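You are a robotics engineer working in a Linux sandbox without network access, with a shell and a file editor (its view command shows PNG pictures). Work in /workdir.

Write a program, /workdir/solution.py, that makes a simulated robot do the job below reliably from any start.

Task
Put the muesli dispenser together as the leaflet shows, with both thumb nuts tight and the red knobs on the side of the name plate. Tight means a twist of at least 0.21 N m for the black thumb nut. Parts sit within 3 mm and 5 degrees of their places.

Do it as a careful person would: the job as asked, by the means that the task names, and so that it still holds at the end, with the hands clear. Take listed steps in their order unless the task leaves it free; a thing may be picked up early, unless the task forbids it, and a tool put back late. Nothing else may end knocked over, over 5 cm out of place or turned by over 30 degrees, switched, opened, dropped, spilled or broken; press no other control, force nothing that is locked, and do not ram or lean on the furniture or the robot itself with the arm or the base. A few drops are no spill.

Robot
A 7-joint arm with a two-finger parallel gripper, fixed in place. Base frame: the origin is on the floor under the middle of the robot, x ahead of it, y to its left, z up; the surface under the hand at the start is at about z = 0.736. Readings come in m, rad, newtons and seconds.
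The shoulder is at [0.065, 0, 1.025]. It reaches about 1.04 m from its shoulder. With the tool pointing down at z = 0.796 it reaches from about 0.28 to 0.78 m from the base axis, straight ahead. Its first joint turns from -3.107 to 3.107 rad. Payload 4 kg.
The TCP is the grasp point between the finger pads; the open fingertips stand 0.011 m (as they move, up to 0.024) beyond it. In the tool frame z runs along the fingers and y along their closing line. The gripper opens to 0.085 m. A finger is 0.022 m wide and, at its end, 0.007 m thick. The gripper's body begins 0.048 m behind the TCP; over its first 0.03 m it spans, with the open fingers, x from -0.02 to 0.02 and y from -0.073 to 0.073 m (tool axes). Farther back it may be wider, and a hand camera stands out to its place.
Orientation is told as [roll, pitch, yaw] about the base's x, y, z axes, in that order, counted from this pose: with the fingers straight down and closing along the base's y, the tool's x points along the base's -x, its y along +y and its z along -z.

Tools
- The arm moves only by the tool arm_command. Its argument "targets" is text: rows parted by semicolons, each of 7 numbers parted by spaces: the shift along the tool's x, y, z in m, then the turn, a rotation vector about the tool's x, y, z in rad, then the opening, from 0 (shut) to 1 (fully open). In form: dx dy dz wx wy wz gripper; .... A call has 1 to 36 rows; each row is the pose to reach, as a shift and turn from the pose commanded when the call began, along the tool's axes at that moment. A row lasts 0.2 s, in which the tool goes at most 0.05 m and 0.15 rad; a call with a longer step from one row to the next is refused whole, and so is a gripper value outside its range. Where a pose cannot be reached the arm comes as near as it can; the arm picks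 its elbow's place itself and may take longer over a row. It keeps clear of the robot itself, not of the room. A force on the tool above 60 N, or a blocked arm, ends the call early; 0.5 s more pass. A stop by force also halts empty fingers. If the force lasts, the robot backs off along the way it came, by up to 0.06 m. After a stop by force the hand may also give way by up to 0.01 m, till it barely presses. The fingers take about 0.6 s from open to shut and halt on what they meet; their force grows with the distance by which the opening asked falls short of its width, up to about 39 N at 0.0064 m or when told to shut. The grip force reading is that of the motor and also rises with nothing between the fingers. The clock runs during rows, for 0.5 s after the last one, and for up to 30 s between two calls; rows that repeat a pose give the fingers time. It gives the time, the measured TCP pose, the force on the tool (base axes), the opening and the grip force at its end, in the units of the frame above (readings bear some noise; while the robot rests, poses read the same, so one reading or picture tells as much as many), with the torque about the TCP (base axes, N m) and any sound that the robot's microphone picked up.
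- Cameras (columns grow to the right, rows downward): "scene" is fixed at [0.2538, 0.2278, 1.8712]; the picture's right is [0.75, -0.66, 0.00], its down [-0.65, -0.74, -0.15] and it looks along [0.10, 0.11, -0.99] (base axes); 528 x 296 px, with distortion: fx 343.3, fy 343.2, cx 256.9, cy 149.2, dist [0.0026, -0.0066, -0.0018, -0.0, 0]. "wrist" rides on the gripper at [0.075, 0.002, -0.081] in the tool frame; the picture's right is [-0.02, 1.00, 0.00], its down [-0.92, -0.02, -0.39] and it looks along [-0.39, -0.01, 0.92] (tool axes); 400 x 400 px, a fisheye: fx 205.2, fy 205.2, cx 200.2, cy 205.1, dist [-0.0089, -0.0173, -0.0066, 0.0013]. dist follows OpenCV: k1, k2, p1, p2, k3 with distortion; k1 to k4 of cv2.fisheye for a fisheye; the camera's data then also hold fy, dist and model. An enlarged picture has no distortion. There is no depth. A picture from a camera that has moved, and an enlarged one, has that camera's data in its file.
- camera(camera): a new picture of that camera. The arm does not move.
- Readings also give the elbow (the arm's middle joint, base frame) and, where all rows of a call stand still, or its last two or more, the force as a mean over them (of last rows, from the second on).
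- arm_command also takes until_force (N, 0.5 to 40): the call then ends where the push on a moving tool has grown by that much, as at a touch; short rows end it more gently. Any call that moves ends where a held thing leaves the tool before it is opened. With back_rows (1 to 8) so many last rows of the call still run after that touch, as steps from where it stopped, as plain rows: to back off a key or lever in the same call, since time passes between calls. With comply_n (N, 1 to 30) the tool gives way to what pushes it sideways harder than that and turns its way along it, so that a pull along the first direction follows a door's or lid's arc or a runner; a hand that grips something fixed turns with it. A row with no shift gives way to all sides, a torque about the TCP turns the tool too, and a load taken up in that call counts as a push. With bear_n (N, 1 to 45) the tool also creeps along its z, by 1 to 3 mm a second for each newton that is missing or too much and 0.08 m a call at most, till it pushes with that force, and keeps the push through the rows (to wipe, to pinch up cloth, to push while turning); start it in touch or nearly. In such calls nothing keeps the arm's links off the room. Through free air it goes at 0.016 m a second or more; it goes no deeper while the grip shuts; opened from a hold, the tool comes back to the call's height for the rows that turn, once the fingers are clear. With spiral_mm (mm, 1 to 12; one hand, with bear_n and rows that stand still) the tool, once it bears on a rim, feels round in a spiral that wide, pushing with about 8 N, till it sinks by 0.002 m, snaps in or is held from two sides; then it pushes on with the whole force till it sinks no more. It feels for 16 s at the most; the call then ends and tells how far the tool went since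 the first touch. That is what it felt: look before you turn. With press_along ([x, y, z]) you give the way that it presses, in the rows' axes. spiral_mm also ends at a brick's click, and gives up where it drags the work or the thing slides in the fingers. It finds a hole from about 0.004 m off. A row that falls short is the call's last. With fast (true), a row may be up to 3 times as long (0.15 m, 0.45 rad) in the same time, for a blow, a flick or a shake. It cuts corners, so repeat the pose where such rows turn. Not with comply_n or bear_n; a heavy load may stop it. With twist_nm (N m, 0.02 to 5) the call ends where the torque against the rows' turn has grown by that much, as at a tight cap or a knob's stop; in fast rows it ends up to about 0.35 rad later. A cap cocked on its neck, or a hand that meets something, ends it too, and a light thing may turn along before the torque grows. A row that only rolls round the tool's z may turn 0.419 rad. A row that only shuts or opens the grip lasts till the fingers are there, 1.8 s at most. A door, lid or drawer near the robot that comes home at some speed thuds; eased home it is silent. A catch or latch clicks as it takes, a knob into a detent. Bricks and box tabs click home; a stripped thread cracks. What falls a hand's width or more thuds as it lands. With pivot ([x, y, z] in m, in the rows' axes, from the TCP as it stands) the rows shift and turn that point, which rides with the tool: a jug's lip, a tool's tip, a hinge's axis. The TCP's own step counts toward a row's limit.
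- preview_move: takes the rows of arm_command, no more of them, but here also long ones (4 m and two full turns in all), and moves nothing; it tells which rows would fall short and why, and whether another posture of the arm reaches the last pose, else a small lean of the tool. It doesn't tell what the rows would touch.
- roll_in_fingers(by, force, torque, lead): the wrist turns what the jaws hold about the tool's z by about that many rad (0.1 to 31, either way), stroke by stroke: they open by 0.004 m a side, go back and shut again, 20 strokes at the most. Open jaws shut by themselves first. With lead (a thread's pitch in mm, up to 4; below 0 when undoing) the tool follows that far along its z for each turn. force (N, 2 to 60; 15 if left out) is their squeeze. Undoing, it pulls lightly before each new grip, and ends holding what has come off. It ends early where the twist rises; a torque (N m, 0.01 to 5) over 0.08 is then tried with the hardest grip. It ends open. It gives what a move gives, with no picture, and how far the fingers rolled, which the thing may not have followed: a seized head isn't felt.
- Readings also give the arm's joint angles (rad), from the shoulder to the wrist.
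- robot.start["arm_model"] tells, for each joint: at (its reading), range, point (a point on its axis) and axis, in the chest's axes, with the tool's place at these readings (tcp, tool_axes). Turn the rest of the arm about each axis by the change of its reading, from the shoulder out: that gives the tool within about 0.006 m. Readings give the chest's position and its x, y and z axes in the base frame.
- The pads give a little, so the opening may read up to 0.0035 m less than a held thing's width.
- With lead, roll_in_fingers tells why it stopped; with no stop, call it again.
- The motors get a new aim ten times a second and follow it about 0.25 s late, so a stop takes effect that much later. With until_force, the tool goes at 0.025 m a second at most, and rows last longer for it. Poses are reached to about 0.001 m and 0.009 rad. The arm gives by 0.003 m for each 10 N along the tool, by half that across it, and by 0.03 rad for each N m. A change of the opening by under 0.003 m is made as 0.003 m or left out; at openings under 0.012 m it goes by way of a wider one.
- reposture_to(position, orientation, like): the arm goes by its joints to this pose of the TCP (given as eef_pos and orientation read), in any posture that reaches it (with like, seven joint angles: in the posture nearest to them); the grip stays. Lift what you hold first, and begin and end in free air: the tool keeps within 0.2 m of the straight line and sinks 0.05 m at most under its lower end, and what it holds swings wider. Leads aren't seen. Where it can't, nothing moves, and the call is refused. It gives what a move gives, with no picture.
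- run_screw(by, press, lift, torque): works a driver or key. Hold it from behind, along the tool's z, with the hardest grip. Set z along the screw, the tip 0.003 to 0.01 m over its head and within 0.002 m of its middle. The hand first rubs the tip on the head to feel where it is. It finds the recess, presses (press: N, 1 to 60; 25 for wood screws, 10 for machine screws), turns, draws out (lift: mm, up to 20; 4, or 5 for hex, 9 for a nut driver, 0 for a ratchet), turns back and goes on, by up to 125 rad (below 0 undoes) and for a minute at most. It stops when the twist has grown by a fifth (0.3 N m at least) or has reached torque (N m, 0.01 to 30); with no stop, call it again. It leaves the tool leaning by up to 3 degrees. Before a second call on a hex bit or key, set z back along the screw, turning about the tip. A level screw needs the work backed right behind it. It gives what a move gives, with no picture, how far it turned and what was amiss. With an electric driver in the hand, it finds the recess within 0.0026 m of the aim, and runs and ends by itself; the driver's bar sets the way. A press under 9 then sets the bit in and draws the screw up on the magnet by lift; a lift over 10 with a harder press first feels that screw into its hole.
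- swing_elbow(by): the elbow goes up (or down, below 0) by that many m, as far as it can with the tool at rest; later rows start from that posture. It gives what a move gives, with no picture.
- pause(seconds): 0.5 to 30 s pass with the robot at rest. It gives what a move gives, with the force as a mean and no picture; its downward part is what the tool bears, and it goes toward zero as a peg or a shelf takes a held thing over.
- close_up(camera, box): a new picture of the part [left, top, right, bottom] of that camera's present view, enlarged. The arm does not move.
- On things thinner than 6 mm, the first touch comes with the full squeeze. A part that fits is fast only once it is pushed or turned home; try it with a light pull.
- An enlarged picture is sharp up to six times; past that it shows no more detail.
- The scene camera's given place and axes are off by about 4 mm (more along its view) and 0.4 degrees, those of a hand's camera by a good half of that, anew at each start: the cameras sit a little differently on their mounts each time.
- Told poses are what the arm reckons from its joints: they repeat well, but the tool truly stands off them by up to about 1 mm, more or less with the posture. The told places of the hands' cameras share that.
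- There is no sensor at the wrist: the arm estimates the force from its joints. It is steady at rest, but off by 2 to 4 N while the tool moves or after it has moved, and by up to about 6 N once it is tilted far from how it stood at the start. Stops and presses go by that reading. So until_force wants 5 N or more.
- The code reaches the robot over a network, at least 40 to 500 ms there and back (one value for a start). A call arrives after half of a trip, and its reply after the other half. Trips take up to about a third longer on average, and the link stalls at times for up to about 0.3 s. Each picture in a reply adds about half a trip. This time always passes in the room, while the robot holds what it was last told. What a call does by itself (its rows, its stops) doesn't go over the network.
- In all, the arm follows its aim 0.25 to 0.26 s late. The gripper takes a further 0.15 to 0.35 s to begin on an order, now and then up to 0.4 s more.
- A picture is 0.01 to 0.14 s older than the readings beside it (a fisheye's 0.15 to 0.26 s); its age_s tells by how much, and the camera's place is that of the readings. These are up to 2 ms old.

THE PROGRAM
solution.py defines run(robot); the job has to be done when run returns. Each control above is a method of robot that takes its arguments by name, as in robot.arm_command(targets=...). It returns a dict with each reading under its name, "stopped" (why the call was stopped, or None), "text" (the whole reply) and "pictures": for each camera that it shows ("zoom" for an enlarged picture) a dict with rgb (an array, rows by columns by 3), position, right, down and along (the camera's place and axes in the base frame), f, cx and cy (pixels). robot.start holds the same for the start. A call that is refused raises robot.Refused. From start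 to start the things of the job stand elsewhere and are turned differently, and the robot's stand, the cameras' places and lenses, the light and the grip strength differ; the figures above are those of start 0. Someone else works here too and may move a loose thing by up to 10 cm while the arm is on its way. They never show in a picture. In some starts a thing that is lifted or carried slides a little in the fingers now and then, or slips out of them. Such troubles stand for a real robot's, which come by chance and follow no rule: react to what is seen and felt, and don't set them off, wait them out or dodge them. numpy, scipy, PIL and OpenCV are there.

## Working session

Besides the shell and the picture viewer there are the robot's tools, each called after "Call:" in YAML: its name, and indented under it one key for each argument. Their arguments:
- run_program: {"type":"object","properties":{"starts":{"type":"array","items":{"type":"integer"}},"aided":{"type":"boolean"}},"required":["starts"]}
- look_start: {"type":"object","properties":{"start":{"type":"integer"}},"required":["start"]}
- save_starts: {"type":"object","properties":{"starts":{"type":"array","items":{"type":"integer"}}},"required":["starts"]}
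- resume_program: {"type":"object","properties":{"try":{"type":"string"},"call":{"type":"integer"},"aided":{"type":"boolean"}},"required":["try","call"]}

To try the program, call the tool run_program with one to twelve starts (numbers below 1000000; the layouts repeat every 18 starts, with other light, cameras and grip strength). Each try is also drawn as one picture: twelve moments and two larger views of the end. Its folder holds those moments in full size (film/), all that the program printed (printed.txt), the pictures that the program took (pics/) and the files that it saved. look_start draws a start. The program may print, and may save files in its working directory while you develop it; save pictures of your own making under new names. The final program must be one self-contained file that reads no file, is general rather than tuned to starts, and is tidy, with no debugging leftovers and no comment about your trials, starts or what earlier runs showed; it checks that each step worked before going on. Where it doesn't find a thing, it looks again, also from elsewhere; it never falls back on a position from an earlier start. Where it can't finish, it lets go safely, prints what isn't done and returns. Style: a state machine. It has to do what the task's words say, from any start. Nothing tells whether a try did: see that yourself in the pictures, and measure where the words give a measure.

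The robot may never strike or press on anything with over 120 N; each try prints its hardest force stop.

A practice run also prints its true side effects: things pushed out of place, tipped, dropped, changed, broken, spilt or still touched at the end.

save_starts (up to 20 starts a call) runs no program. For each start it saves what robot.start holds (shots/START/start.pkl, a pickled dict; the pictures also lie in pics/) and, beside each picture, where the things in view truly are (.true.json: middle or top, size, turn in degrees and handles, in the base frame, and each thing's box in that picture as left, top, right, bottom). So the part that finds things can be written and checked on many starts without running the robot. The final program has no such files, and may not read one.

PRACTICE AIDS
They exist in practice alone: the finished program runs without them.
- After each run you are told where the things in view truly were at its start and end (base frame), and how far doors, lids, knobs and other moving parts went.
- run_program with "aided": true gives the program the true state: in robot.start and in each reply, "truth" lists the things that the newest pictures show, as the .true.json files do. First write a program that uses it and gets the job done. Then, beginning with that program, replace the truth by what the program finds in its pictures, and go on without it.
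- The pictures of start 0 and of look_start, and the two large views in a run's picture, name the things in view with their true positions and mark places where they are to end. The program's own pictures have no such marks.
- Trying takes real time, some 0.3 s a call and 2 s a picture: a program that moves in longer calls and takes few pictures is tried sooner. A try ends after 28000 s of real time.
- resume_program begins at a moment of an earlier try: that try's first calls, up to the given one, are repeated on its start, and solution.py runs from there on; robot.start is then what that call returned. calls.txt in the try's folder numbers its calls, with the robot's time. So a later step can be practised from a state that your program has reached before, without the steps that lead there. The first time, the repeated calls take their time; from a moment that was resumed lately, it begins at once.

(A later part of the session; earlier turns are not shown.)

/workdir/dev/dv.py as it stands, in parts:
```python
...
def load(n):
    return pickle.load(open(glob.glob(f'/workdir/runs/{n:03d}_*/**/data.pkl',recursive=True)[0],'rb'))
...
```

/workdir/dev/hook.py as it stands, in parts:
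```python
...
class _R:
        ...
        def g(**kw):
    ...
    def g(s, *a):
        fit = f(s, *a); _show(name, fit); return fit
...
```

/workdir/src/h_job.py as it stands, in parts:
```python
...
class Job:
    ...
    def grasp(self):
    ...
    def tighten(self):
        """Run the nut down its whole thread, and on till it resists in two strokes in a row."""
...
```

```bash
cd /workdir && cat > dev/nutq2.py <<'E'
import re,sys,glob,numpy as np
res=[]
for f in sorted(sum([glob.glob('/workdir/runs/%s_*/log.txt'%a) for a in sys.argv[1:]],[])):
    T=open(f).read()
    for blk in re.findall(r'== grasp[^=]*?\n([^=]*?)\n== tighten.*?\n(.*?)\n==',T,re.S):
        L=[l for l in ('\n'.join(blk)).split('\n') if ' arm_' in l]
        q=[float(re.search(r'q3567 \[(.*?)\]',l).group(1).split()[-1]) for l in L]
        w=[int(re.search(r' g(\d+)',l).group(1))>10 for l in L]
        cum=0; ev=[]
        for i in range(2,len(L)):
            if w[i] and w[i-1]:
                cum+=abs(q[i]-q[i-1])
                if 'arm_ 0.25 ' in L[i]: ev.append((cum,abs(q[i]-q[i-1])) if 'STOP' in L[i] else None)
        k=len(ev)
        while k and ev[k-1]: k-=1
        res.append('%s %.0f/%.0f(%s)'%(f.split('/')[-2][-3:],ev[k][0] if k<len(ev) else -1,cum,','.join('%.1f'%e[1] for e in ev[k:][-3:])))
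print('  '.join(res))
E
python3 dev/nutq2.py 024 020 018; grep -ho "EXTRA.*" runs/02[04]_*/log.txt runs/018_*/log.txt | sed 's/[0-9.]\+/N/g' | cut -c1-110 | sort | uniq -c | sort -rn | head
```

```text
131 28/33(0.6,0.1)  131 28/33(0.4,0.0)  133 28/33(2.6,0.1,0.0)  133 26/33(0.8,0.0,0.0)  135 26/34(0.2,0.1,0.0)  135 25/33(0.0,0.1,0.1)  136 34/37(2.2,0.3)  136 33/36(1.5,0.3)  137 29/33(1.7,0.0)  137 30/34(1.6,0.0)  138 34/38(0.8,0.0)  138 35/39(1.0,0.0)  139 34/39(0.3,0.0)  139 28/34(2.0,2.2,1.8)  140 27/34(0.9,1.0,2.6)  140 33/37(2.3,0.4)  141 33/37(1.8,0.2)  141 33/37(1.5,0.0)  142 34/39(0.8,0.0)  142 34/38(0.7,0.0)  143 38/43(0.5,0.2)  143 37/42(0.3,0.0)  163 37/42(0.3,0.1)  163 47/51(0.4,0.1)  164 32/36(1.0,0.0)  164 31/35(1.2,0.2)  165 30/37(1.7,0.5,0.0)  165 30/36(2.2,0.1,0.1)  166 37/42(0.9,0.0)  166 37/42(0.2,0.0)  168 34/38(1.2,0.0)  168 32/36(1.1,1.1)  169 27/33(2.6,0.2,0.1)  169 28/33(0.3,0.0)  170 35/38(2.3,0.0)  170 37/40(2.4,0.0)  173 29/33(1.7,0.0)  173 30/34(1.4,0.0)  174 35/39(0.7,0.2)  174 34/39(0.9,0.0)  177 33/36(2.1,0.0)  177 33/36(1.5,0.0)  178 34/38(0.6,0.2)  178 33/38(0.9,0.6)  203 28/33(0.4,0.2)  203 28/33(0.5,0.0)  210 34/39(1.0,0.0)  210 35/39(0.9,0.0)  211 34/39(0.4,0.0)  211 32/37(0.7,0.0)  212 33/36(2.1,0.0)  212 33/37(2.3,0.0)  213 33/36(2.0,0.1)  213 30/34(1.4,1.6)  214 33/38(0.5,0.3)  214 34/38(0.9,0.0)  215 37/42(0.6,0.2)  215 37/42(0.4,0.0)  216 33/36(2.4,0.0)  216 33/37(1.6,0.0)  217 31/36(0.8,2.6)  217 47/50(1.9,0.4)  218 26/33(0.5,1.4,2.4)  218 30/34(1.2,1.1)  219 28/38(2.1,0.0,0.0)  219 28/35(2.0,0.0,0.1)  220 37/42(0.1,0.1)  220 0/32(0.2,0.0,0.3)  220 37/42(0.4,0.1)
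   1455 EXTRA {'out of reach, approached as far as the arm can': "row N (row N: the arm would meet the robot's body; s
     46 EXTRA {'out of reach, approached as far as the arm can': 'row N'}
     10 EXTRA {'heard': 'thud'}
```

```bash
cd /workdir && cat > dev/nutq3.py <<'E'
import re,sys,glob,numpy as np,pickle
N=[]
for f in sorted(sum([glob.glob('/workdir/runs/%s_*/log.txt'%a) for a in sys.argv[1:]],[])):
    T=open(f).read()
    for blk in re.findall(r'== grasp[^=]*?\n([^=]*?)\n== tighten.*?\n(.*?)\n==',T,re.S):
        L=[l for l in ('\n'.join(blk)).split('\n') if ' arm_' in l]
        q=[float(re.search(r'q3567 \[(.*?)\]',l).group(1).split()[-1]) for l in L]
        tz=[float(re.search(r'Tz (\S+)',l).group(1)) for l in L]; w=[float(re.search(r' w(\S+)',l).group(1)) for l in L]
        g=max(int(re.search(r' g(\d+)',l).group(1)) for l in L)
        S=[]
        for i in range(2,len(L)):
            if 'arm_ 0.25 ' in L[i]:
                st='STOP' in L[i]; e=i+st
                S.append((st,abs(q[i]-q[i-1]),tz[i-2],tz[i-1],tz[i],tz[e],tz[e+1],w[i-1],w[i],w[e]))
        N.append((f.split('/')[-2][-3:],g,np.array(S)))
pickle.dump(N,open('/workdir/tmp/nuts.pkl','wb'))
np.set_printoptions(suppress=True,precision=2,linewidth=200)
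free=np.vstack([s[1:9] for n,g,s in N if not s[:4,0].all()]); P=[0,1,10,50,90,99,100]
print('free strokes',len(free),'stops',free[:,0].sum(),'pos',np.sort(free[free[:,0]>0,1]))
for k,v in dict(before_grip=free[:,2],gripped=free[:,3],at_stop=free[free[:,0]>0,4],end=free[:,5],opened=free[:,6],release=free[:,5]-free[:,6],take=free[:,3]-free[:,2],dw=free[:,9]-free[:,7]).items(): print(k,np.percentile(v,P))
for n,g,s in N:
    if s[-1,1]>0.9 or n in('215','203'): print(n,g); print(s[-3:,1:])
E
python3 dev/nutq3.py 024 020 018
```

```text
free strokes 544 stops 60.0 pos [0.1 0.1 0.1 0.2 0.2 0.2 0.3 0.3 0.3 0.3 0.3 0.3 0.3 0.4 0.4 0.4 0.4 0.4 0.4 0.5 0.5 0.6 0.6 0.6 0.6 0.7 0.7 0.7 0.8 0.9 1.  1.  1.  1.  1.1 1.1 1.2 1.2 1.2 1.2 1.3 1.3 1.4 1.4 1.4 1.5 1.6 1.6 1.6
 1.7 1.8 2.1 2.1 2.1 2.4 2.4 2.4 2.5 2.7 2.7]
before_grip [-0.31 -0.24 -0.14  0.02  0.15  0.25  0.34]
gripped [-0.31 -0.23 -0.13  0.02  0.15  0.27  0.32]
at_stop [-0.16 -0.14 -0.08  0.12  0.24  0.38  0.42]
end [-0.28 -0.22 -0.11  0.04  0.17  0.29  0.44]
opened [-0.32 -0.24 -0.14  0.01  0.14  0.26  0.41]
release [-0.29 -0.2  -0.05  0.02  0.1   0.19  0.3 ]
take [-0.21 -0.14 -0.05  0.01  0.07  0.18  0.23]
dw [-1.3  -0.96 -0.4   0.    0.    0.    0.3 ]
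139 39
[[ 2.   -0.18 -0.13 -0.25 -0.16 -0.12 27.5  27.5  27.5 ]
 [ 2.2  -0.19 -0.16  0.22  0.   -0.13 27.5  27.5  27.5 ]
 [ 1.8  -0.24 -0.27 -0.13  0.3  -0.12 27.5  27.5  25.6 ]]
140 25
[[ 0.9  -0.04 -0.08 -0.07  0.   -0.07 26.1  26.1  26.1 ]
 [ 1.   -0.1  -0.09  0.06  0.13  0.11 26.1  26.1  26.1 ]
 [ 2.6   0.06  0.02 -0.17  0.32  0.07 26.1  24.4  24.4 ]]
168 37
[[ 2.6   0.05  0.08  0.15  0.15  0.1  25.2  25.2  25.2 ]
 [ 1.1  -0.13 -0.16  0.07  0.09  0.   25.5  25.5  25.2 ]
 [ 1.1  -0.06 -0.05  0.11  0.17  0.04 25.5  25.2  25.5 ]]
203 44
[[ 2.6   0.07  0.01  0.02  0.02  0.02 25.2  24.8  24.8 ]
 [ 0.4  -0.07 -0.03 -0.05  0.28 -0.01 25.2  24.8  26.5 ]
 [ 0.2  -0.04 -0.08 -0.24  0.35 -0.01 26.   24.4  26.5 ]]
203 44
[[ 2.7   0.14  0.07  0.07  0.07  0.05 24.8  24.8  24.8 ]
 [ 0.5   0.06  0.07 -0.13  0.31  0.18 24.8  24.8  26.5 ]
 [ 0.    0.04 -0.06 -0.3   0.5   0.07 26.5  26.5  26.5 ]]
213 44
[[ 2.7   0.08 -0.07  0.11  0.11 -0.17 24.3  24.3  24.3 ]
 [ 1.4  -0.13 -0.21 -0.11 -0.17 -0.03 24.3  24.3  24.  ]
 [ 1.6  -0.26 -0.19 -0.13  0.5  -0.15 24.   24.   24.3 ]]
215 25
[[ 2.7  -0.07 -0.05  0.01  0.01 -0.01 25.5  25.2  25.2 ]
 [ 0.6  -0.05 -0.02  0.   -0.01 -0.1  25.5  24.9  26.  ]
 [ 0.2   0.01 -0.01 -0.1   0.04 -0.07 25.5  24.9  26.  ]]
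215 26
[[ 2.7  -0.08 -0.05 -0.05 -0.05 -0.11 25.2  24.9  24.9 ]
 [ 0.4  -0.08 -0.02 -0.07  0.29 -0.1  25.2  24.9  25.5 ]
 [ 0.   -0.04 -0.05 -0.28  0.27 -0.13 26.   26.   25.5 ]]
217 34
[[ 2.6   0.06  0.07 -0.07 -0.07 -0.05 25.5  25.5  25.5 ]
 [ 0.8  -0.06 -0.04  0.12  0.23  0.21 25.5  25.5  25.5 ]
 [ 2.6  -0.16 -0.11  0.02  0.05 -0.01 25.5  25.5  25.5 ]]
218 30
[[ 0.5  -0.17 -0.2   0.04 -0.14 -0.1  25.2  25.2  25.2 ]
 [ 1.4  -0.18 -0.19 -0.13 -0.12 -0.17 25.5  25.2  25.2 ]
 [ 2.4  -0.08 -0.06  0.11  0.45  0.08 26.1  25.2  26.1 ]]
218 30
[[ 2.7  -0.12 -0.14 -0.15 -0.15 -0.25 25.5  25.2  25.2 ]
 [ 1.2  -0.18 -0.15 -0.02 -0.06 -0.06 25.5  25.2  25.2 ]
 [ 1.1  -0.18 -0.18 -0.13 -0.12 -0.18 25.5  25.2  26.1 ]]
```

```bash
cd /workdir && python3 - <<'E'
import pickle,numpy as np
from collections import Counter
N=pickle.load(open('tmp/nuts.pkl','rb')); a=Counter();b=Counter();c=Counter();d=Counter()
for n,g,s in N:
    if s[:4,0].all(): continue
    m=np.median(s[:9,9]); r=lambda v:float(round((v-m)/0.28)*0.28.__round__(2)).__round__(1)
    a.update(r(v) for v in s[:9,9]); b.update(r(v) for v in s[:9][s[:9,0]>0,8])
    if s[-1,1]<0.35: c[r(s[-1,9])]+=1; d[r(s[-1,8])]+=1
    if np.abs(s[-2:,8:]-m).max()<0.5: print(n,g,s[-2:,1:].round(2).tolist())
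for k in (a,b,c,d): print(sorted(k.items()))
print(sorted(Counter(g for n,g,s in N).items()))
E
awk '/== tighten/{n++} n==1' runs/024_start217/log.txt | grep "^   c" | sed -n '52,60p' | cut -c1-200
```

```text
131 28 [[0.4, -0.06, -0.14, -0.14, 0.03, -0.14, 24.8, 24.8, 24.5], [0.0, -0.09, 0.06, 0.02, 0.09, -0.06, 24.8, 24.8, 24.8]]
133 23 [[0.0, -0.05, 0.03, 0.12, 0.09, 0.02, 24.5, 24.5, 24.5], [0.0, 0.04, 0.19, -0.19, 0.01, -0.01, 24.1, 24.1, 24.5]]
168 37 [[1.1, -0.13, -0.16, 0.07, 0.09, 0.0, 25.5, 25.5, 25.2], [1.1, -0.06, -0.05, 0.11, 0.17, 0.04, 25.5, 25.2, 25.5]]
177 43 [[1.5, -0.02, -0.05, -0.04, 0.5, -0.01, 24.4, 24.4, 24.1], [0.0, 0.02, 0.22, -0.03, 0.17, 0.03, 24.4, 24.4, 24.1]]
213 44 [[1.4, -0.13, -0.21, -0.11, -0.17, -0.03, 24.3, 24.3, 24.0], [1.6, -0.26, -0.19, -0.13, 0.5, -0.15, 24.0, 24.0, 24.3]]
216 40 [[2.4, 0.01, -0.01, 0.01, 0.49, 0.01, 26.3, 26.0, 26.0], [0.0, 0.02, 0.09, 0.11, 0.0, 0.01, 26.3, 26.0, 26.3]]
217 34 [[0.8, -0.06, -0.04, 0.12, 0.23, 0.21, 25.5, 25.5, 25.5], [2.6, -0.16, -0.11, 0.02, 0.05, -0.01, 25.5, 25.5, 25.5]]
220 40 [[0.1, 0.0, 0.03, 0.15, -0.05, 0.07, 25.2, 24.8, 25.2], [0.1, -0.03, -0.06, -0.38, 0.19, 0.17, 24.8, 24.5, 25.2]]
[(-2.0, 3), (-1.7, 7), (-1.4, 13), (-1.1, 22), (-0.8, 9), (-0.6, 30), (-0.3, 67), (0.0, 322), (0.3, 77), (0.6, 25), (0.8, 23), (1.1, 5), (1.4, 1), (1.7, 5), (2.2, 3)]
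[(-1.4, 3), (-1.1, 4), (-0.8, 1), (-0.6, 3), (-0.3, 3), (0.0, 34), (0.3, 11), (0.6, 2), (0.8, 3)]
[(-1.7, 1), (-1.4, 4), (-0.8, 2), (-0.6, 1), (-0.3, 4), (0.0, 5), (0.3, 10), (0.6, 8), (0.8, 3), (1.1, 6), (1.4, 6), (1.7, 7), (2.0, 1)]
[(-1.7, 3), (-1.4, 3), (-1.1, 4), (-0.8, 2), (-0.6, 3), (-0.3, 7), (0.0, 13), (0.3, 1), (0.6, 3), (0.8, 3), (1.1, 5), (1.4, 4), (1.7, 7)]
[(23, 3), (24, 1), (25, 2), (26, 8), (28, 8), (30, 4), (32, 2), (33, 1), (34, 3), (35, 2), (36, 3), (37, 4), (38, 3), (39, 5), (40, 4), (41, 1), (42, 3), (43, 3), (44, 7), (46, 2)]
   c249 t457 arm_ [488.2 245.9 911.5] F [-1. -1.  1.] Tz -0.04 w25.5 g34 q3567 [-0.3  0.2  1.   1.4]  
   c250 t460 arm_ 0.25 [488.  245.9 911.3] F [-2. -2.  1.] Tz 0.12 w25.5 g34 q3567 [-0.   0.   1.   0.6] STOP in row 10: the torque grew by the amount asked; the commanded pose is now the meas 
   c251 t465 arm_ [487.7 246.5 911.1] F [2. 0. 0.] Tz 0.23 w25.5 g34 q3567 [ 0.5 -0.3  1.1 -1.2]  
   c252 t466 arm_ [486.8 246.1 911. ] F [-0. -1.  1.] Tz 0.21 w40.3 g0 q3567 [ 0.5 -0.3  1.1 -1.2]  
   c253 t472 arm_ [488.1 246.3 911.5] F [-1. -2.  0.] Tz -0.16 w40.3 g0 q3567 [-0.3  0.2  1.1  1.4]  
   c254 t473 arm_ [488.3 245.9 911.3] F [-1. -2.  1.] Tz -0.11 w25.5 g34 q3567 [-0.3  0.2  1.1  1.4]  
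   c255 t482 arm_ 0.25 [487.7 246.4 910.4] F [-0.  0.  3.] Tz 0.02 w25.5 g34 q3567 [ 0.5 -0.3  1.1 -1.2] STOP in row 25: the torque grew by the amount asked; the commanded pose is now the meas 
   c256 t483 arm_ [487.7 246.4 910.4] F [-1.  0.  2.] Tz 0.05 w25.5 g34 q3567 [ 0.5 -0.3  1.1 -1.2]  
   c257 t485 arm_ [487.7 246.4 910.5] F [-1. -0.  2.] Tz -0.01 w40.3 g0 q3567 [ 0.5 -0.3  1.1 -1.2]  
```

```bash
cd /workdir && wc -l src/*.py && grep -n "def \|^class " src/h_job.py
```

```text
   102 src/a_geom.py
   202 src/b_shape.py
   195 src/c_parts.py
   157 src/c_parts2.py
   295 src/d_vision.py
   215 src/e_search.py
   205 src/f_arm.py
   218 src/g_plan.py
   731 src/h_job.py
  2320 total
14:class Trouble(Exception):
17:    def __init__(self, message, place=None):
23:class Errand:
33:class Job:
36:    def __init__(self, robot):
47:    def run(self):
62:    def step(self):
66:    def scale(self):
70:    def part(self):
74:    def grip(self):
78:    def entry(self):
83:    def short(self):
87:    def lead(self):
91:    def held(self):
94:    def height(self):
97:    def seat(self, as_drawn=False):
102:    def drift(self, pose):
106:    def goals(self):
111:    def turned_to(self, pose):
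114:    def aim(self, x=0.0, y=0.0, z=0.0, tilt=(0, 0, 0)):
119:    def tool_for(self, pose):
122:    def sits(self, part, distance, angle):
126:    def on_stud(self, part):
130:    def wanted(self):
135:    def missing(self):
141:    def middle_bearing(self):
148:    def expect(self, stopped, goal):
153:    def move(self, goal, **options):
156:    def travel(self, goal):
167:    def touch(self, goal, speed, force=8):
174:    def holds(self):
177:    def lookout(self, bearing, radius, height=0.39, lean=15 * DEG, spin=0.0):
186:    def let_go(self, pose):
196:    def views_of(self, body):
200:    def look_down(self, outward):
204:    def charts(self):
212:    def fit_stand(self, views, others):
228:    def fit_part(self, part, views):
239:    def fit_load(self, views):
251:    def fit_seated(self, part, views):
265:    def measure(self):
272:    def sightings(self, kind, chart, near):
289:    def find(self, kind, charts):
311:    def doubt(self, part, why):
319:    def direct_errand(self, parts):
331:    def errand_aside(self, part, rest, next_grips=()):
347:    def errand_to_regrip(self, part):
356:    def errand_for_room(self, part):
367:    def errands(self, parts):
381:    def spot_for_load(self):
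392:    def straighten(self, bearing):
402:    def unfold(self):
409:    def survey(self):
419:    def find_base(self):
432:    def calibrate(self):
450:    def look_about(self):
458:    def review(self):
472:    def find_parts(self):
486:    def choose(self):
500:    def plan(self):
513:    def approach(self):
531:    def grasp(self):
544:    def lift(self):
553:    def set_down(self):
564:    def bring(self):
568:    def align(self):
582:    def insert(self):
593:    def retry(self):
600:    def stroke(self, direction):
622:    def start_thread(self):
637:    def tighten(self):
657:    def release(self):
661:    def seen_home(self):
670:    def check(self):
674:    def inspect(self):
682:    def accept(self):
695:    def recover(self):
714:    def empty_hand(self):
725:    def finish(self):
730:def run(robot):
```

```bash
cd /workdir && cat mk.sh && cat dev/sub.py && cat dev/hook.py
```

```text
#!/bin/bash
cd /workdir; export LC_ALL=C
cat src/*.py > solution.py
if [ "$1" != final ]; then cat dev/hook.py "$@" >> solution.py; fi
python3 -m py_compile solution.py && wc -l solution.py
def sub(p,a,b):
    p='/workdir/'+p; s=open(p).read(); assert s.count(a)==1,(p,s.count(a),a); open(p,'w').write(s.replace(a,b,1))
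def between(p,a,b,new):
    p='/workdir/'+p; s=open(p).read(); i=s.index(a); j=s.index(b,i+1) if b else len(s); open(p,'w').write(s[:i]+new+s[j:])

# ================= development hooks (not part of the final program)
import pickle, time, traceback
np.set_printoptions(suppress=True, precision=1, linewidth=200)
_log = open('log.txt', 'w')
_S = dict(calls=0, truth={}, n=0, job=None, state='', rec=[], pics={}, known={}, inhand=None)
MOST_CALLS = 1500
MOST_TROUBLES = 14
class _Stop(BaseException): pass
def L(*a): print(*a, file=_log); _log.flush()
def _watch(truth):
    job = _S['job']
    for t in truth:
        k = t['name'].split()[-1]; c = np.array(t['centre']); _S['truth'].setdefault(k, []).append((_S['calls'], t))
        known = _S['known'].setdefault(k, [])
        if job and job.load and job.load.kind == k and norm(job.held().centre - c) < 0.25 and all(norm(c - o) > 0.004 for o in known): continue
        if all(norm(c - o) > 0.004 for o in known):
            if job and job.grips and _S['state'] not in ('release', 'check', 'set_down', 'inspect'): L('## NEWPLACE', k, c * 1e3, 'yaw', t['yaw'], 'tilt', t['tilt'], 'call', _S['calls'])
            known.append(c)
class _R:
    def __init__(s, r): s.r = r; s.Refused = r.Refused; s.start = r.start
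    def __getattr__(s, k):
        f = getattr(s.r, k)
        def g(**kw):
            _S['calls'] += 1
            if _S['calls'] > MOST_CALLS: raise _Stop()
            try: r = f(**kw)
            except s.r.Refused as e:
                L('   REFUSED', k, e); raise
            _watch(r.get('truth') or [])
            if 'eef_pos' in r:
                opts = {a: b for a, b in kw.items() if a not in ('targets', 'like', 'position', 'orientation')}
                extra = {a: b for a, b in r.items() if not a.startswith('stopped') and a not in ('time', 'eef_pos', 'orientation', 'wrist_force', 'mean force', 'torque', 'gripper_width', 'gripper_force', 'joint angles', 'elbow', 'stopped', 'text', 'pictures', 'truth', "joints allow a turn about the tool's z of", 'chest position', 'chest axes')}
                q = r['joint angles']
                L('   c%d t%.0f %s' % (_S['calls'], r['time'], k[:4]), *opts.values(), np.array(r['eef_pos']) * 1e3, 'F', np.array(r['wrist_force']).round(), 'Tz %.2f' % r['torque'][2], 'w%.1f g%.0f' % (r['gripper_width'] * 1e3, r['gripper_force']), 'q3567', np.array([q[2], q[4], q[5], q[6]]), 'STOP ' + str(r['stopped'])[8:90] if r['stopped'] else '', 'EXTRA ' + str(extra)[:200] if extra else '')
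            return r
        return g
def _overlay(v, b, others):
    im = np.ascontiguousarray(v.image[:, :, ::-1].astype('u1'))
    ol = Outline(v, b, others)
    if len(ol):
        ol.match(0.001); P, g, t, sp, _ = ol.misses(0.0004)
        for u, tt in zip(v.project(P)[0], t): cv2.circle(im, tuple(int(x) for x in u * 8), 6, (0, 200, 0) if tt > 0.12 else (255, 0, 255), -1, cv2.LINE_AA, 3)
    return im
def _true(b):
    c = [(n, t) for n, t in _S['truth'].get(b.kind, [])[-12:] if n >= _S['calls'] - 3]
    if not c: return ''
    mid = b.point(SHAPES[b.kind].centre)
    t = min(c[::-1], key=lambda e: norm(mid - e[1]['centre']) > 0.02)[1]
    return 'true %s tilt %s/%.1f yaw %.1f' % (((mid - t['centre']) * 1e3).round(1), t['tilt'], lean_of(b.pose) / DEG, wrap(yaw_of(b.pose) / DEG - t['yaw'], 360 / KINDS[b.kind].copies))
_view_init = View.__init__
def _vi(s, picture, lens, hand):
    _view_init(s, picture, lens, hand); s.call = _S['calls']
    if lens.name != 'above':
        _S['pics'][s.call] = dict({k: v for k, v in picture.items() if k != 'rgb'}, png=cv2.imencode('.png', picture['rgb'])[1], tool=hand.pose, width=_S['job'].arm.opening, cam=lens.name, truth=[t for v in _S['truth'].values() for n, t in v[-6:] if n >= _S['calls'] - 3])
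View.__init__ = _vi
_fit_init = Fit.__init__
def _fi(s, body, views, others, *a, **k):
    _fit_init(s, body, views, others, *a, **k); s._views, s._others, s._from, s._free = list(views), others, body.pose, tuple(a[1])
Fit.__init__ = _fi
def _show(tag, s):
    d = inverse(s._from) @ s.body.pose
    L('  %s%d %s %.2f/%d moved' % (tag, _S['n'], s.body.kind, s.share, s.count), d[:3, 3] * 1e3, turn_vector(d[:3, :3]) / DEG, _true(s.body), {LOOSE: 'LOOSE'}.get(s._free, ''))
    if s._views: cv2.imwrite('f%03d.jpg' % _S['n'], np.hstack([_overlay(v, s.body, s._others) for v in s._views[-3:]]), [1, 88])
    _S['n'] += 1
def _wrap(name):
    f = getattr(Job, name)
    def g(s, *a):
        fit = f(s, *a); _show(name, fit); return fit
    setattr(Job, name, g)
for _n in ('fit_stand', 'fit_part', 'fit_load', 'fit_seated'): _wrap(_n)
_find = Job.find
def _fd(s, kind, chart):
    t0 = time.process_time(); found = _find(s, kind, chart)
    for fit in found:
        L('  found', kind, fit.body.centre * 1e3, 'lean %.0f share %.2f cpu %.0f' % (lean_of(fit.body.pose) / DEG, fit.share, time.process_time() - t0))
        if s.attempts: _show('find', fit)
    return found
Job.find = _fd
_measure = Job.measure
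def _me(s):
    g = s.gripped; h = _measure(s); off = inverse(s.aim()) @ s.held().pose
    L('  OFF', off[:3, 3] * 1e3, turn_vector(off[:3, :3]) / DEG, 'SLID' if s.gripped is not g else ''); return h
Job.measure = _me
def _b(b): return b and (b.kind, b.pose, b.size)
def _enter(s, state):
    state = state.__get__(s)
    _S['job'] = s; _S['state'] = state.__name__; r = s.room
    L('== %s [%s] call %d cpu %.0f' % (state.__name__, s.steps[0].name if s.steps else '', _S['calls'], time.process_time()))
    _S['rec'].append(dict(state=state.__name__, call=_S['calls'], left=len(s.steps), table=r.table, stand=_b(r.stand), leaflet=_b(r.leaflet), loose=[_b(b) for b in r.loose], load=_b(s.load), gripped=s.gripped, pinch=s.errand and s.grip.pinch, built=dict(s.built), drawn=dict(s.drawn), error=s.arm.lenses['wrist'].error, mount=s.arm.mount, focus=s.focus, ground=s.arm.lenses["wrist"].ground, top=r.known_top))
    if state.__name__ == 'approach': L('  grip', s.part.kind, 'cost %.2f w %.1f' % (s.grip.cost, s.grip.width * 1e3), 'polar %s' % (polar_of(s.part.pose @ s.grip.pose) / (DEG, MM, MM, DEG, DEG, DEG)).round(), 'ASIDE' if s.errand.spot is not None else '')
    name = s.steps and s.step.name
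    if state.__name__ == 'accept':
        off = inverse(s.seat()) @ s.wanted()[0].pose; L('  ACCEPT', name, off[:3, 3] * 1e3, 'askew %.1f' % (misfit(s.step.kind, s.wanted()[0].pose, s.seat())[1] / DEG), 'drift %.1f' % (norm(s.drift(s.wanted()[0].pose)) / MM))
    try: return state()
    except Exception as e:
        L('!! TROUBLE', state.__name__, name, e); _S['troubles'] = _S.get('troubles', 0) + 1
        if _S['troubles'] >= MOST_TROUBLES: s.attempts = 99
        raise
def _state(name):
    f = getattr(Job, name)
    setattr(Job, name, functools.wraps(f)(lambda s: _enter(s, f)))
for _n in 'unfold survey find_base calibrate look_about review find_parts choose plan approach grasp lift set_down bring align insert retry start_thread tighten release check inspect accept recover finish'.split(): _state(_n)
_run = run
def run(robot):
    t0 = time.time(); _watch(robot.start.get('truth') or [])
    try: _run(_R(robot))
    except (Exception, _Stop): L(traceback.format_exc()); print(traceback.format_exc()[-300:])
    L('END real %.0f' % (time.time() - t0))
    pickle.dump(dict(rec=_S['rec'], pics=_S['pics'], truth=_S['truth']), open('rec.pkl', 'wb'))
```

```bash
cd /workdir && sed -n 1,400p src/h_job.py
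```

```text
# ------------------------------------------------------------------- the job

TABLE_ABOUT = 0.74
IN_HAND = (2 * MM, 0.3 * MM, 1 * MM, 0.7 * DEG, 3 * DEG, 0.3 * DEG, 0)
SAGGING = (2.5 * MM, 0.4 * MM, 1.5 * MM, 2 * DEG, 3 * DEG, 1.5 * DEG, 0)
ON_STUD = (0.7 * MM, 0.7 * MM, 1.5 * MM, 0, 0, 0.1, 0)
STANDING = (1.5 * MM, 1.5 * MM, 0.5 * MM, 0, 0, 0.5 * DEG, 0)
NUDGES = np.vstack([(0, 0), circle(1.3, 6)[[0, 3, 1, 4, 2, 5]], circle(2.3, 12)[1::2]])
TIGHT, MOST_ATTEMPTS = 0.25, 16


class Trouble(Exception):
    """A step did not go as planned. The place, if there is one, wants another look."""

    def __init__(self, message, place=None):
        super().__init__(message)
        self.place = place


@dataclass
class Errand:
    """One part is taken in a grip, to its seat (turned into a like pose) or to a spot on the table."""
    part: Body
    grip: Grip
    turned: np.ndarray = None
    spot: np.ndarray = None
    misses: int = 0
    height: float = 0.0


class Job:
    """A state machine: each state is a method that gives the next state, or None at the end."""

    def __init__(self, robot):
        self.arm = Arm(robot)
        self.room = Room(TABLE_ABOUT)
        self.steps = leaflet_steps()
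        self.built, self.drawn = {"base": np.eye(4)}, {"base": np.eye(4)}
        self.grips = {}
        self.errand = self.load = self.gripped = self.focus = self.anchor = None
        self.surveyed = False
        self.views, self.mirages = [], []
        self.attempts = self.balked = 0

    def run(self):
        state = self.unfold
        while state:
            try:
                state = state()
            except (Trouble, self.arm.robot.Refused, np.linalg.LinAlgError, ValueError) as trouble:
                print(f"{state.__name__}: {trouble}")
                self.focus = getattr(trouble, "place", None)
                self.attempts += 1
                state = None if state == self.finish else self.recover if self.attempts < MOST_ATTEMPTS else self.finish
        print("Not done: " + ", ".join(step.name for step in self.steps) if self.steps else "The dispenser is put together.")

    # ---- what is known

    @property
    def step(self):
        return self.steps[0]

    @property
    def scale(self):
        return self.room.stand.size * MM

    @property
    def part(self):
        return self.errand.part

    @property
    def grip(self):
        return self.errand.grip

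    @property
    def entry(self):
        """The height over its seat at which the part of the present step is still free."""
        return self.step.entry * self.scale + 4 * MM

    @property
    def short(self):
        return self.step.short * self.scale

    @property
    def lead(self):
        """How far a nut sinks for each radian."""
        return THREAD_PITCH * self.scale / (2 * math.pi)

    def held(self):
        return self.load.at(self.arm.pose @ self.load.pose)

    def height(self):
        return self.held().position[2] - self.seat()[2, 3]

    def seat(self, as_drawn=False):
        """Where the part of the present step belongs: on its support as that was built, or as the leaflet draws it."""
        support = (self.drawn if as_drawn else self.built)[self.step.support]
        return self.room.stand.pose @ support @ frame(np.array(self.step.seat) * self.scale)

    def drift(self, pose):
        """How far a pose lies aside of the drawn seat."""
        return (pose[:3, 3] - self.seat(as_drawn=True)[:3, 3]) * (1, 1, 0)

    def goals(self):
        """The poses in which the part of the present step may be let go."""
        turns = WHEEL_TURNS if self.step.kind == "wheel" else (0,)
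        return [self.seat() @ frame(UP * self.short, turn(Y * angle * DEG)) for angle in turns]

    def turned_to(self, pose):
        return frame(rotation=(inverse(self.seat()) @ pose)[:3, :3])

    def aim(self, x=0.0, y=0.0, z=0.0, tilt=(0, 0, 0)):
        """A pose for the load, set off from its seat; after each miss the aim lies a little elsewhere."""
        nudge = NUDGES[self.errand.misses] * self.step.play * MM
        return raised(self.seat() @ frame((*nudge, 0)) @ self.errand.turned @ frame((x, y, 0), turn(tilt)), z)

    def tool_for(self, pose):
        return pose @ inverse(self.load.pose)

    def sits(self, part, distance, angle):
        off, askew = misfit(part.kind, part.pose, self.seat())
        return off < distance and askew < angle

    def on_stud(self, part):
        offset = part.position - self.seat()[:3, 3]
        return part.kind == "nut" and norm(offset[:2]) < 3 * MM and self.sits(part, self.entry, 15 * DEG)

    def wanted(self):
        """The loose parts that the present step can use, the nearest to its seat first."""
        return sorted((body for body in self.room.loose if body.kind == self.step.kind),
                      key=lambda body: norm(body.position - self.seat()[:3, 3]))

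    def missing(self):
        kinds = [step.kind for step in self.steps]
        for body in self.room.loose:
            kinds.remove(body.kind)
        return kinds

    def middle_bearing(self):
        """The scene camera looks at the middle of the work."""
        eye = told_pose(self.arm.lenses["scene"].data)
        return bearing_of(eye[:3, 3] + eye[:3, 2] * (self.room.table - eye[2, 3]) / eye[2, 2])[0]

    # ---- moving

    def expect(self, stopped, goal):
        distance, angle = gap_between(self.arm.pose, goal)
        if stopped or distance > 6 * MM or angle > 3 * DEG:
            raise Trouble(stopped or "the arm fell short")

    def move(self, goal, **options):
        self.expect(self.arm.line(goal, **options), goal)

    def travel(self, goal):
        arm = self.arm
        legs = self.room.route(arm.pose, goal, arm.opening, self.load)
        if legs is None:
            raise Trouble("there is no free way")
        pace = 0.7 if self.load else 1.0
        rows = [pose for leg in legs if max(gap_between(leg[0], leg[-1])) > 1e-4 for pose in paced(leg, pace)]
        self.expect(arm.follow(rows + [goal] * 2), goal)
        if not self.load and goal[2, 3] > self.room.table + OVERVIEW:
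            arm.raise_elbow()

    def touch(self, goal, speed, force=8):
        """Go toward the goal; tells whether something was met on the way."""
        stopped = self.arm.line(goal, speed=speed, rest=0, touching=True, until_force=force)
        if self.load and not self.holds():
            raise Trouble("the part left the fingers")
        return bool(stopped)

    def holds(self):
        return self.arm.opening > 1 * MM and abs(self.arm.opening - self.grip.width) < 5 * MM

    def lookout(self, bearing, radius, height=0.39, lean=15 * DEG, spin=0.0):
        """A free pose to look down from. Far to the left, the robot's own mast is in the elbow's way."""
        room, bearing = self.room, min(bearing, (60 + 80 * radius) * DEG)
        pose = within_reach(pose_of([bearing, radius, room.table + height, 0, -lean, spin]))
        for _ in range(12):
            if room.free_space(pose, self.arm.opening, room.bodies(), limit=0.04) < 0.03:
                pose = within_reach(raised(pose, 0.02))
        return pose

    def let_go(self, pose):
        """Leave the part in that pose and draw the fingers away."""
        arm = self.arm
        self.part.pose, self.load = pose, None
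        self.room.loose.append(self.part)
        arm.grip(self.grip.gape)
        self.move(within_reach(self.grip.drawn_off(arm.pose, 0.05)), speed=0.06)

    # ---- looking

    def views_of(self, body):
        views = [self.arm.look(body.point(sight[:3]), sight[3] * body.size * MM) for sight in KINDS[body.kind].sights]
        return [view for view in views if view]

    def look_down(self, outward):
        spot = (self.arm.pose @ self.arm.eye)[:3, 3] * (1, 1, 0) + UP * self.room.table
        return self.arm.look(spot + unit((spot - SHOULDER) * (1, 1, 0)) * outward, 0.23)

    def charts(self):
        """A chart of all that was looked over, and one of the place in question if there is one."""
        table = self.room.table
        sheets = [Sheet(view, table) for view in self.views]
        near = None if self.focus is None else Chart(sheets, table, self.focus, 0.3)
        middle = np.mean([sheet.eye for sheet in sheets], 0)
        return Chart(sheets, table, middle, 0.66) if self.surveyed else near, near

    def fit_stand(self, views, others):
        """Find the stand near to where it was last seen well, or else where it was pushed."""
        room = self.room
        stand = room.stand.at(raised(self.anchor, room.table - self.anchor[2, 3]))
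        others = room.bodies(but=room.stand) + others
        fit = near = Fit(stand, views, others, stand.pose, STANDING)
        if fit.count > 40:
            if fit.share < 0.6:
                fit = likelier(fit, Fit(stand, views, others, stand.pose, ON_TABLE, 14 * MM))
            if fit.share < 0.3:
                raise Trouble("the base is not where it was", stand.position)
            room.stand = fit.body
            if fit.share > 0.75 and (fit is not near or gap_between(fit.body.pose, stand.pose)[0] > 2 * MM):
                self.anchor = fit.body.pose
        return fit

    def fit_part(self, part, views):
        """Find how a loose part lies; it may also be turned so that it looks nearly the same."""
        others, about = self.room.bodies(but=part), frame(part.centre)
        freedom = ON_TABLE if self.room.rests(part) else LOOSE
        if self.on_stud(part):
            part, freedom = part.at(upright(part.position, yaw_of(part.pose))), ON_STUD
        fit = best_seen(Fit(start, views, others, about, freedom) for start in lookalikes(part))
        if fit.share < 0.7:
            fit = likelier(fit, Fit(fit.body, views, others, about, LOOSE, 10 * MM))
        return fit

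    def fit_load(self, views):
        """Find how the part sits in the fingers."""
        tool, freedom = self.arm.pose, SAGGING if KINDS[self.load.kind].sags else IN_HAND
        held = self.load.at(tool @ self.gripped)
        fit, slid = fit_in_fingers(held, tool @ self.grip.pinch, freedom, views, self.room.bodies())
        if slid:
            self.gripped = inverse(tool) @ fit.body.pose
        if fit.share < 0.3:
            raise Trouble("the part is not seen in the fingers")
        self.load = fit.body.at(inverse(tool) @ fit.body.pose)
        return fit

    def fit_seated(self, part, views):
        """Find how a part lies that should be on its seat."""
        self.fit_stand(views, [])
        seat, others, axis = self.seat(), self.room.bodies(but=part), KINDS[part.kind].axis
        home = frame(seat[:3, 3], turn(shortest_turn(part.pose[:3, :3] @ axis, seat[:3, :3] @ axis)) @ part.pose[:3, :3])
        freedom = np.array(SEATED) + np.r_[0, 0, 0, axis, 0] * (10 * DEG if KINDS[part.kind].spins else 0)
        fit = likelier(Fit(part.at(home), views, others, home, freedom, 3 * MM),
                       Fit(part, views, others, part.pose, LOOSE, 6 * MM))
        for lift, *tilt in ON_RAILS if part.kind == "pan" else ():
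            cocked = home @ frame(UP * lift * MM, turn(np.array([*tilt, 0]) * DEG))
            fit = likelier(fit, Fit(part.at(cocked), views, others, cocked, ON_TABLE, 5 * MM), 0.04)
        part.pose = fit.body.pose
        return fit

    def measure(self):
        """Look at the load and the stand; gives the load's height over its seat."""
        views = self.views_of(self.held())
        self.fit_load(views)
        self.fit_stand(views, [self.held()])
        return self.height()

    def sightings(self, kind, chart, near):
        """Fits for the parts of a kind, with their merits, in batches: the likelier ways of lying first."""
        stand, bodies = self.room.stand, self.room.bodies()
        body = Body(kind, SHAPES[kind], frame(), stand.size)
        rests = rest_poses(body)
        for poses in (rests[:1], rests[1:]):
            yield best_fits([place for pose in poses for place in chart.places(pose, 6, bodies)], self.views, bodies)
        if kind == self.step.kind:
            places = [(0.6, body.at(raised(self.seat(), height))) for height in (0, self.entry - 4 * MM)]
            yield best_fits(places, self.views, bodies, LOOSE)
        if near:
            for poses, heights in ((rests, np.arange(1, 25, 2) * LAYER), (tilted_poses(body), (0, 3 * LAYER))):
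                places = [place for pose in poses for place in near.places(pose, 3, [stand], 3, heights=heights)]
                over = [place for place in places if (np.abs(stand.local(place[1].centre)[:2]) < PLATE_HALF).all()]
                for some in (over, [place for place in places if place not in over]):
                    yield best_fits(some, self.views, bodies, LOOSE)

    def find(self, kind, charts):
        """Note the missing parts of a kind. A doubtful sighting counts only once the whole table was looked over."""
        room, count, rated, found = self.room, self.missing().count(kind), [], []
        built = [Body(kind, SHAPES[kind], room.stand.pose @ pose, room.stand.size)
                 for name, pose in self.built.items() if name.endswith(kind)]
        spacing = {kind: max(0.7 * np.ptp(SHAPES[kind].corners, axis=0).min() * self.scale, 0.02)}
        for batch, sightings in enumerate(self.sightings(kind, *charts) if count else ()):
            for merit, fit in sightings:
                fit.share -= 0.15 * sum(fit.body.is_like(mirage) for mirage in self.mirages)
                if fit.share > SURE or self.surveyed:
                    rated.append((merit + fit.share - 0.08 * min(batch, 3), fit))
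            found = []
            for _, fit in sorted(rated, key=lambda pair: -pair[0]):
                others = room.loose + [other.body for other in found]
                apart = all(norm(fit.body.centre - other.centre) > spacing.get(other.kind, 0.02) for other in others + built)
                if len(found) < count and apart and clearance(fit.body, [room.stand] + others) > -3 * MM:
                    found.append(fit)
            if sum(fit.share > SURE for fit in found) == count:
                break
        room.loose += [fit.body for fit in found]
        return found

    def doubt(self, part, why):
        """Forget a part, so that it is looked for anew."""
        self.room.loose.remove(part)
        self.mirages.append(part)
        return Trouble(why, part.centre)

    # ---- choosing an errand

    def direct_errand(self, parts):
        for goal in self.goals():
            best, bound = None, math.inf
            for part in parts:
                plan = self.room.transfer(part, goal, self.entry, self.grips[part.kind], bound)
                if plan:
                    bound, grip, part.pose, left = plan
                    best = Errand(part, grip, self.turned_to(left))
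            if best:
                return best
        return None

    def errand_aside(self, part, rest, next_grips=()):
        """An errand to a pose of rest on a free spot, where one of the next grips can be taken."""
        room, obstacles = self.room, self.room.bodies(but=part)
        takers = room.workable(part, APPROACH, ranked(self.grips[part.kind], part.kind, part.pose, rest.pose), obstacles, 8)
        for ways in room.standings(part, rest) if takers else ():
            best, bound = None, math.inf
            for there in ways:
                later = min([grip.cost + room.stance(grip, there, APPROACH, obstacles)[0] for grip in next_grips], default=0)
                plan = later < bound and room.transfer(part, there.pose, APPROACH, takers, bound - later)
                if plan:
                    bound, best = plan[0] + later, plan
            if best:
                part.pose = best[2]
                return Errand(part, best[1], spot=best[3])
        return None

    def errand_to_regrip(self, part):
        """An errand that stands a part where it can be taken in a grip that suits its seat."""
        for goal in self.goals():
            ranking = ranked(self.grips[part.kind], part.kind, goal)
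            grips = self.room.workable(part.at(goal), self.entry, ranking, self.room.bodies(but=part), 6)
            if grips:
                return self.errand_aside(part, resting(part), grips)
        return None

    def errand_for_room(self, part):
        """An errand that takes a loose neighbour out of the hand's way."""
        room, obstacles = self.room, self.room.bodies(but=part)
        grips = ranked(self.grips[part.kind], part.kind, part.pose)
        if not room.workable(part, APPROACH, grips, obstacles, 1):
            for neighbour in sorted(room.loose, key=lambda body: norm(body.centre - part.centre))[1:5]:
                obstacles.remove(neighbour)
                if room.workable(part, APPROACH, grips, obstacles, 1):
                    return self.errand_aside(neighbour, resting(neighbour))
        return None

    def errands(self, parts):
        """What can be done for the present step, the surest first."""
        toppled = [part for part in parts if min(map(lean_of, part.pose @ KINDS[part.kind].likenesses())) > 1]
        yield self.direct_errand([part for part in parts if part not in toppled])
        yield from map(self.errand_to_regrip, parts)
        for part in toppled:
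            yield self.errand_aside(part, resting(part))
            yield self.direct_errand([part])
            for rest in rest_poses(part)[1:]:
                grips = [grip for _, grip in ranked(self.grips[part.kind], part.kind, rest.pose, frame())[:8]]
                yield grips and self.errand_aside(part, rest, grips)
        yield from map(self.errand_for_room, parts)
        yield from (self.errand_aside(part, rest) for part in parts for rest in rest_poses(part))

    def spot_for_load(self):
        """A pose in which the held part can be put down: on a free spot, or else where it was."""
        for ways in self.room.standings(self.part, resting(self.part)):
            stances = [self.room.stance(self.grip.shut, there, APPROACH, self.room.bodies()) for there in ways]
            pose = min(stances, key=lambda stance: stance[0])[1]
            if pose is not None:
                return pose
        return self.part.pose

    # ---- states: finding things

    def straighten(self, bearing):
        """Go up into free air, and there to the posture with the elbow on top."""
        arm = self.arm
        height = 0.42 + (arm.pose[2, 3] - self.held().bottom if self.load else 0)
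        above = within_reach(raised(arm.pose, max(self.room.table + height - arm.pose[2, 3], 0)))
        if arm.line(above, speed=0.15):
            arm.reposture(above)
        if not any(arm.reposture(self.lookout(bearing + aside, 0.45, height)) for aside in (0, 0.5, -0.5)):
            arm.raise_elbow()
```

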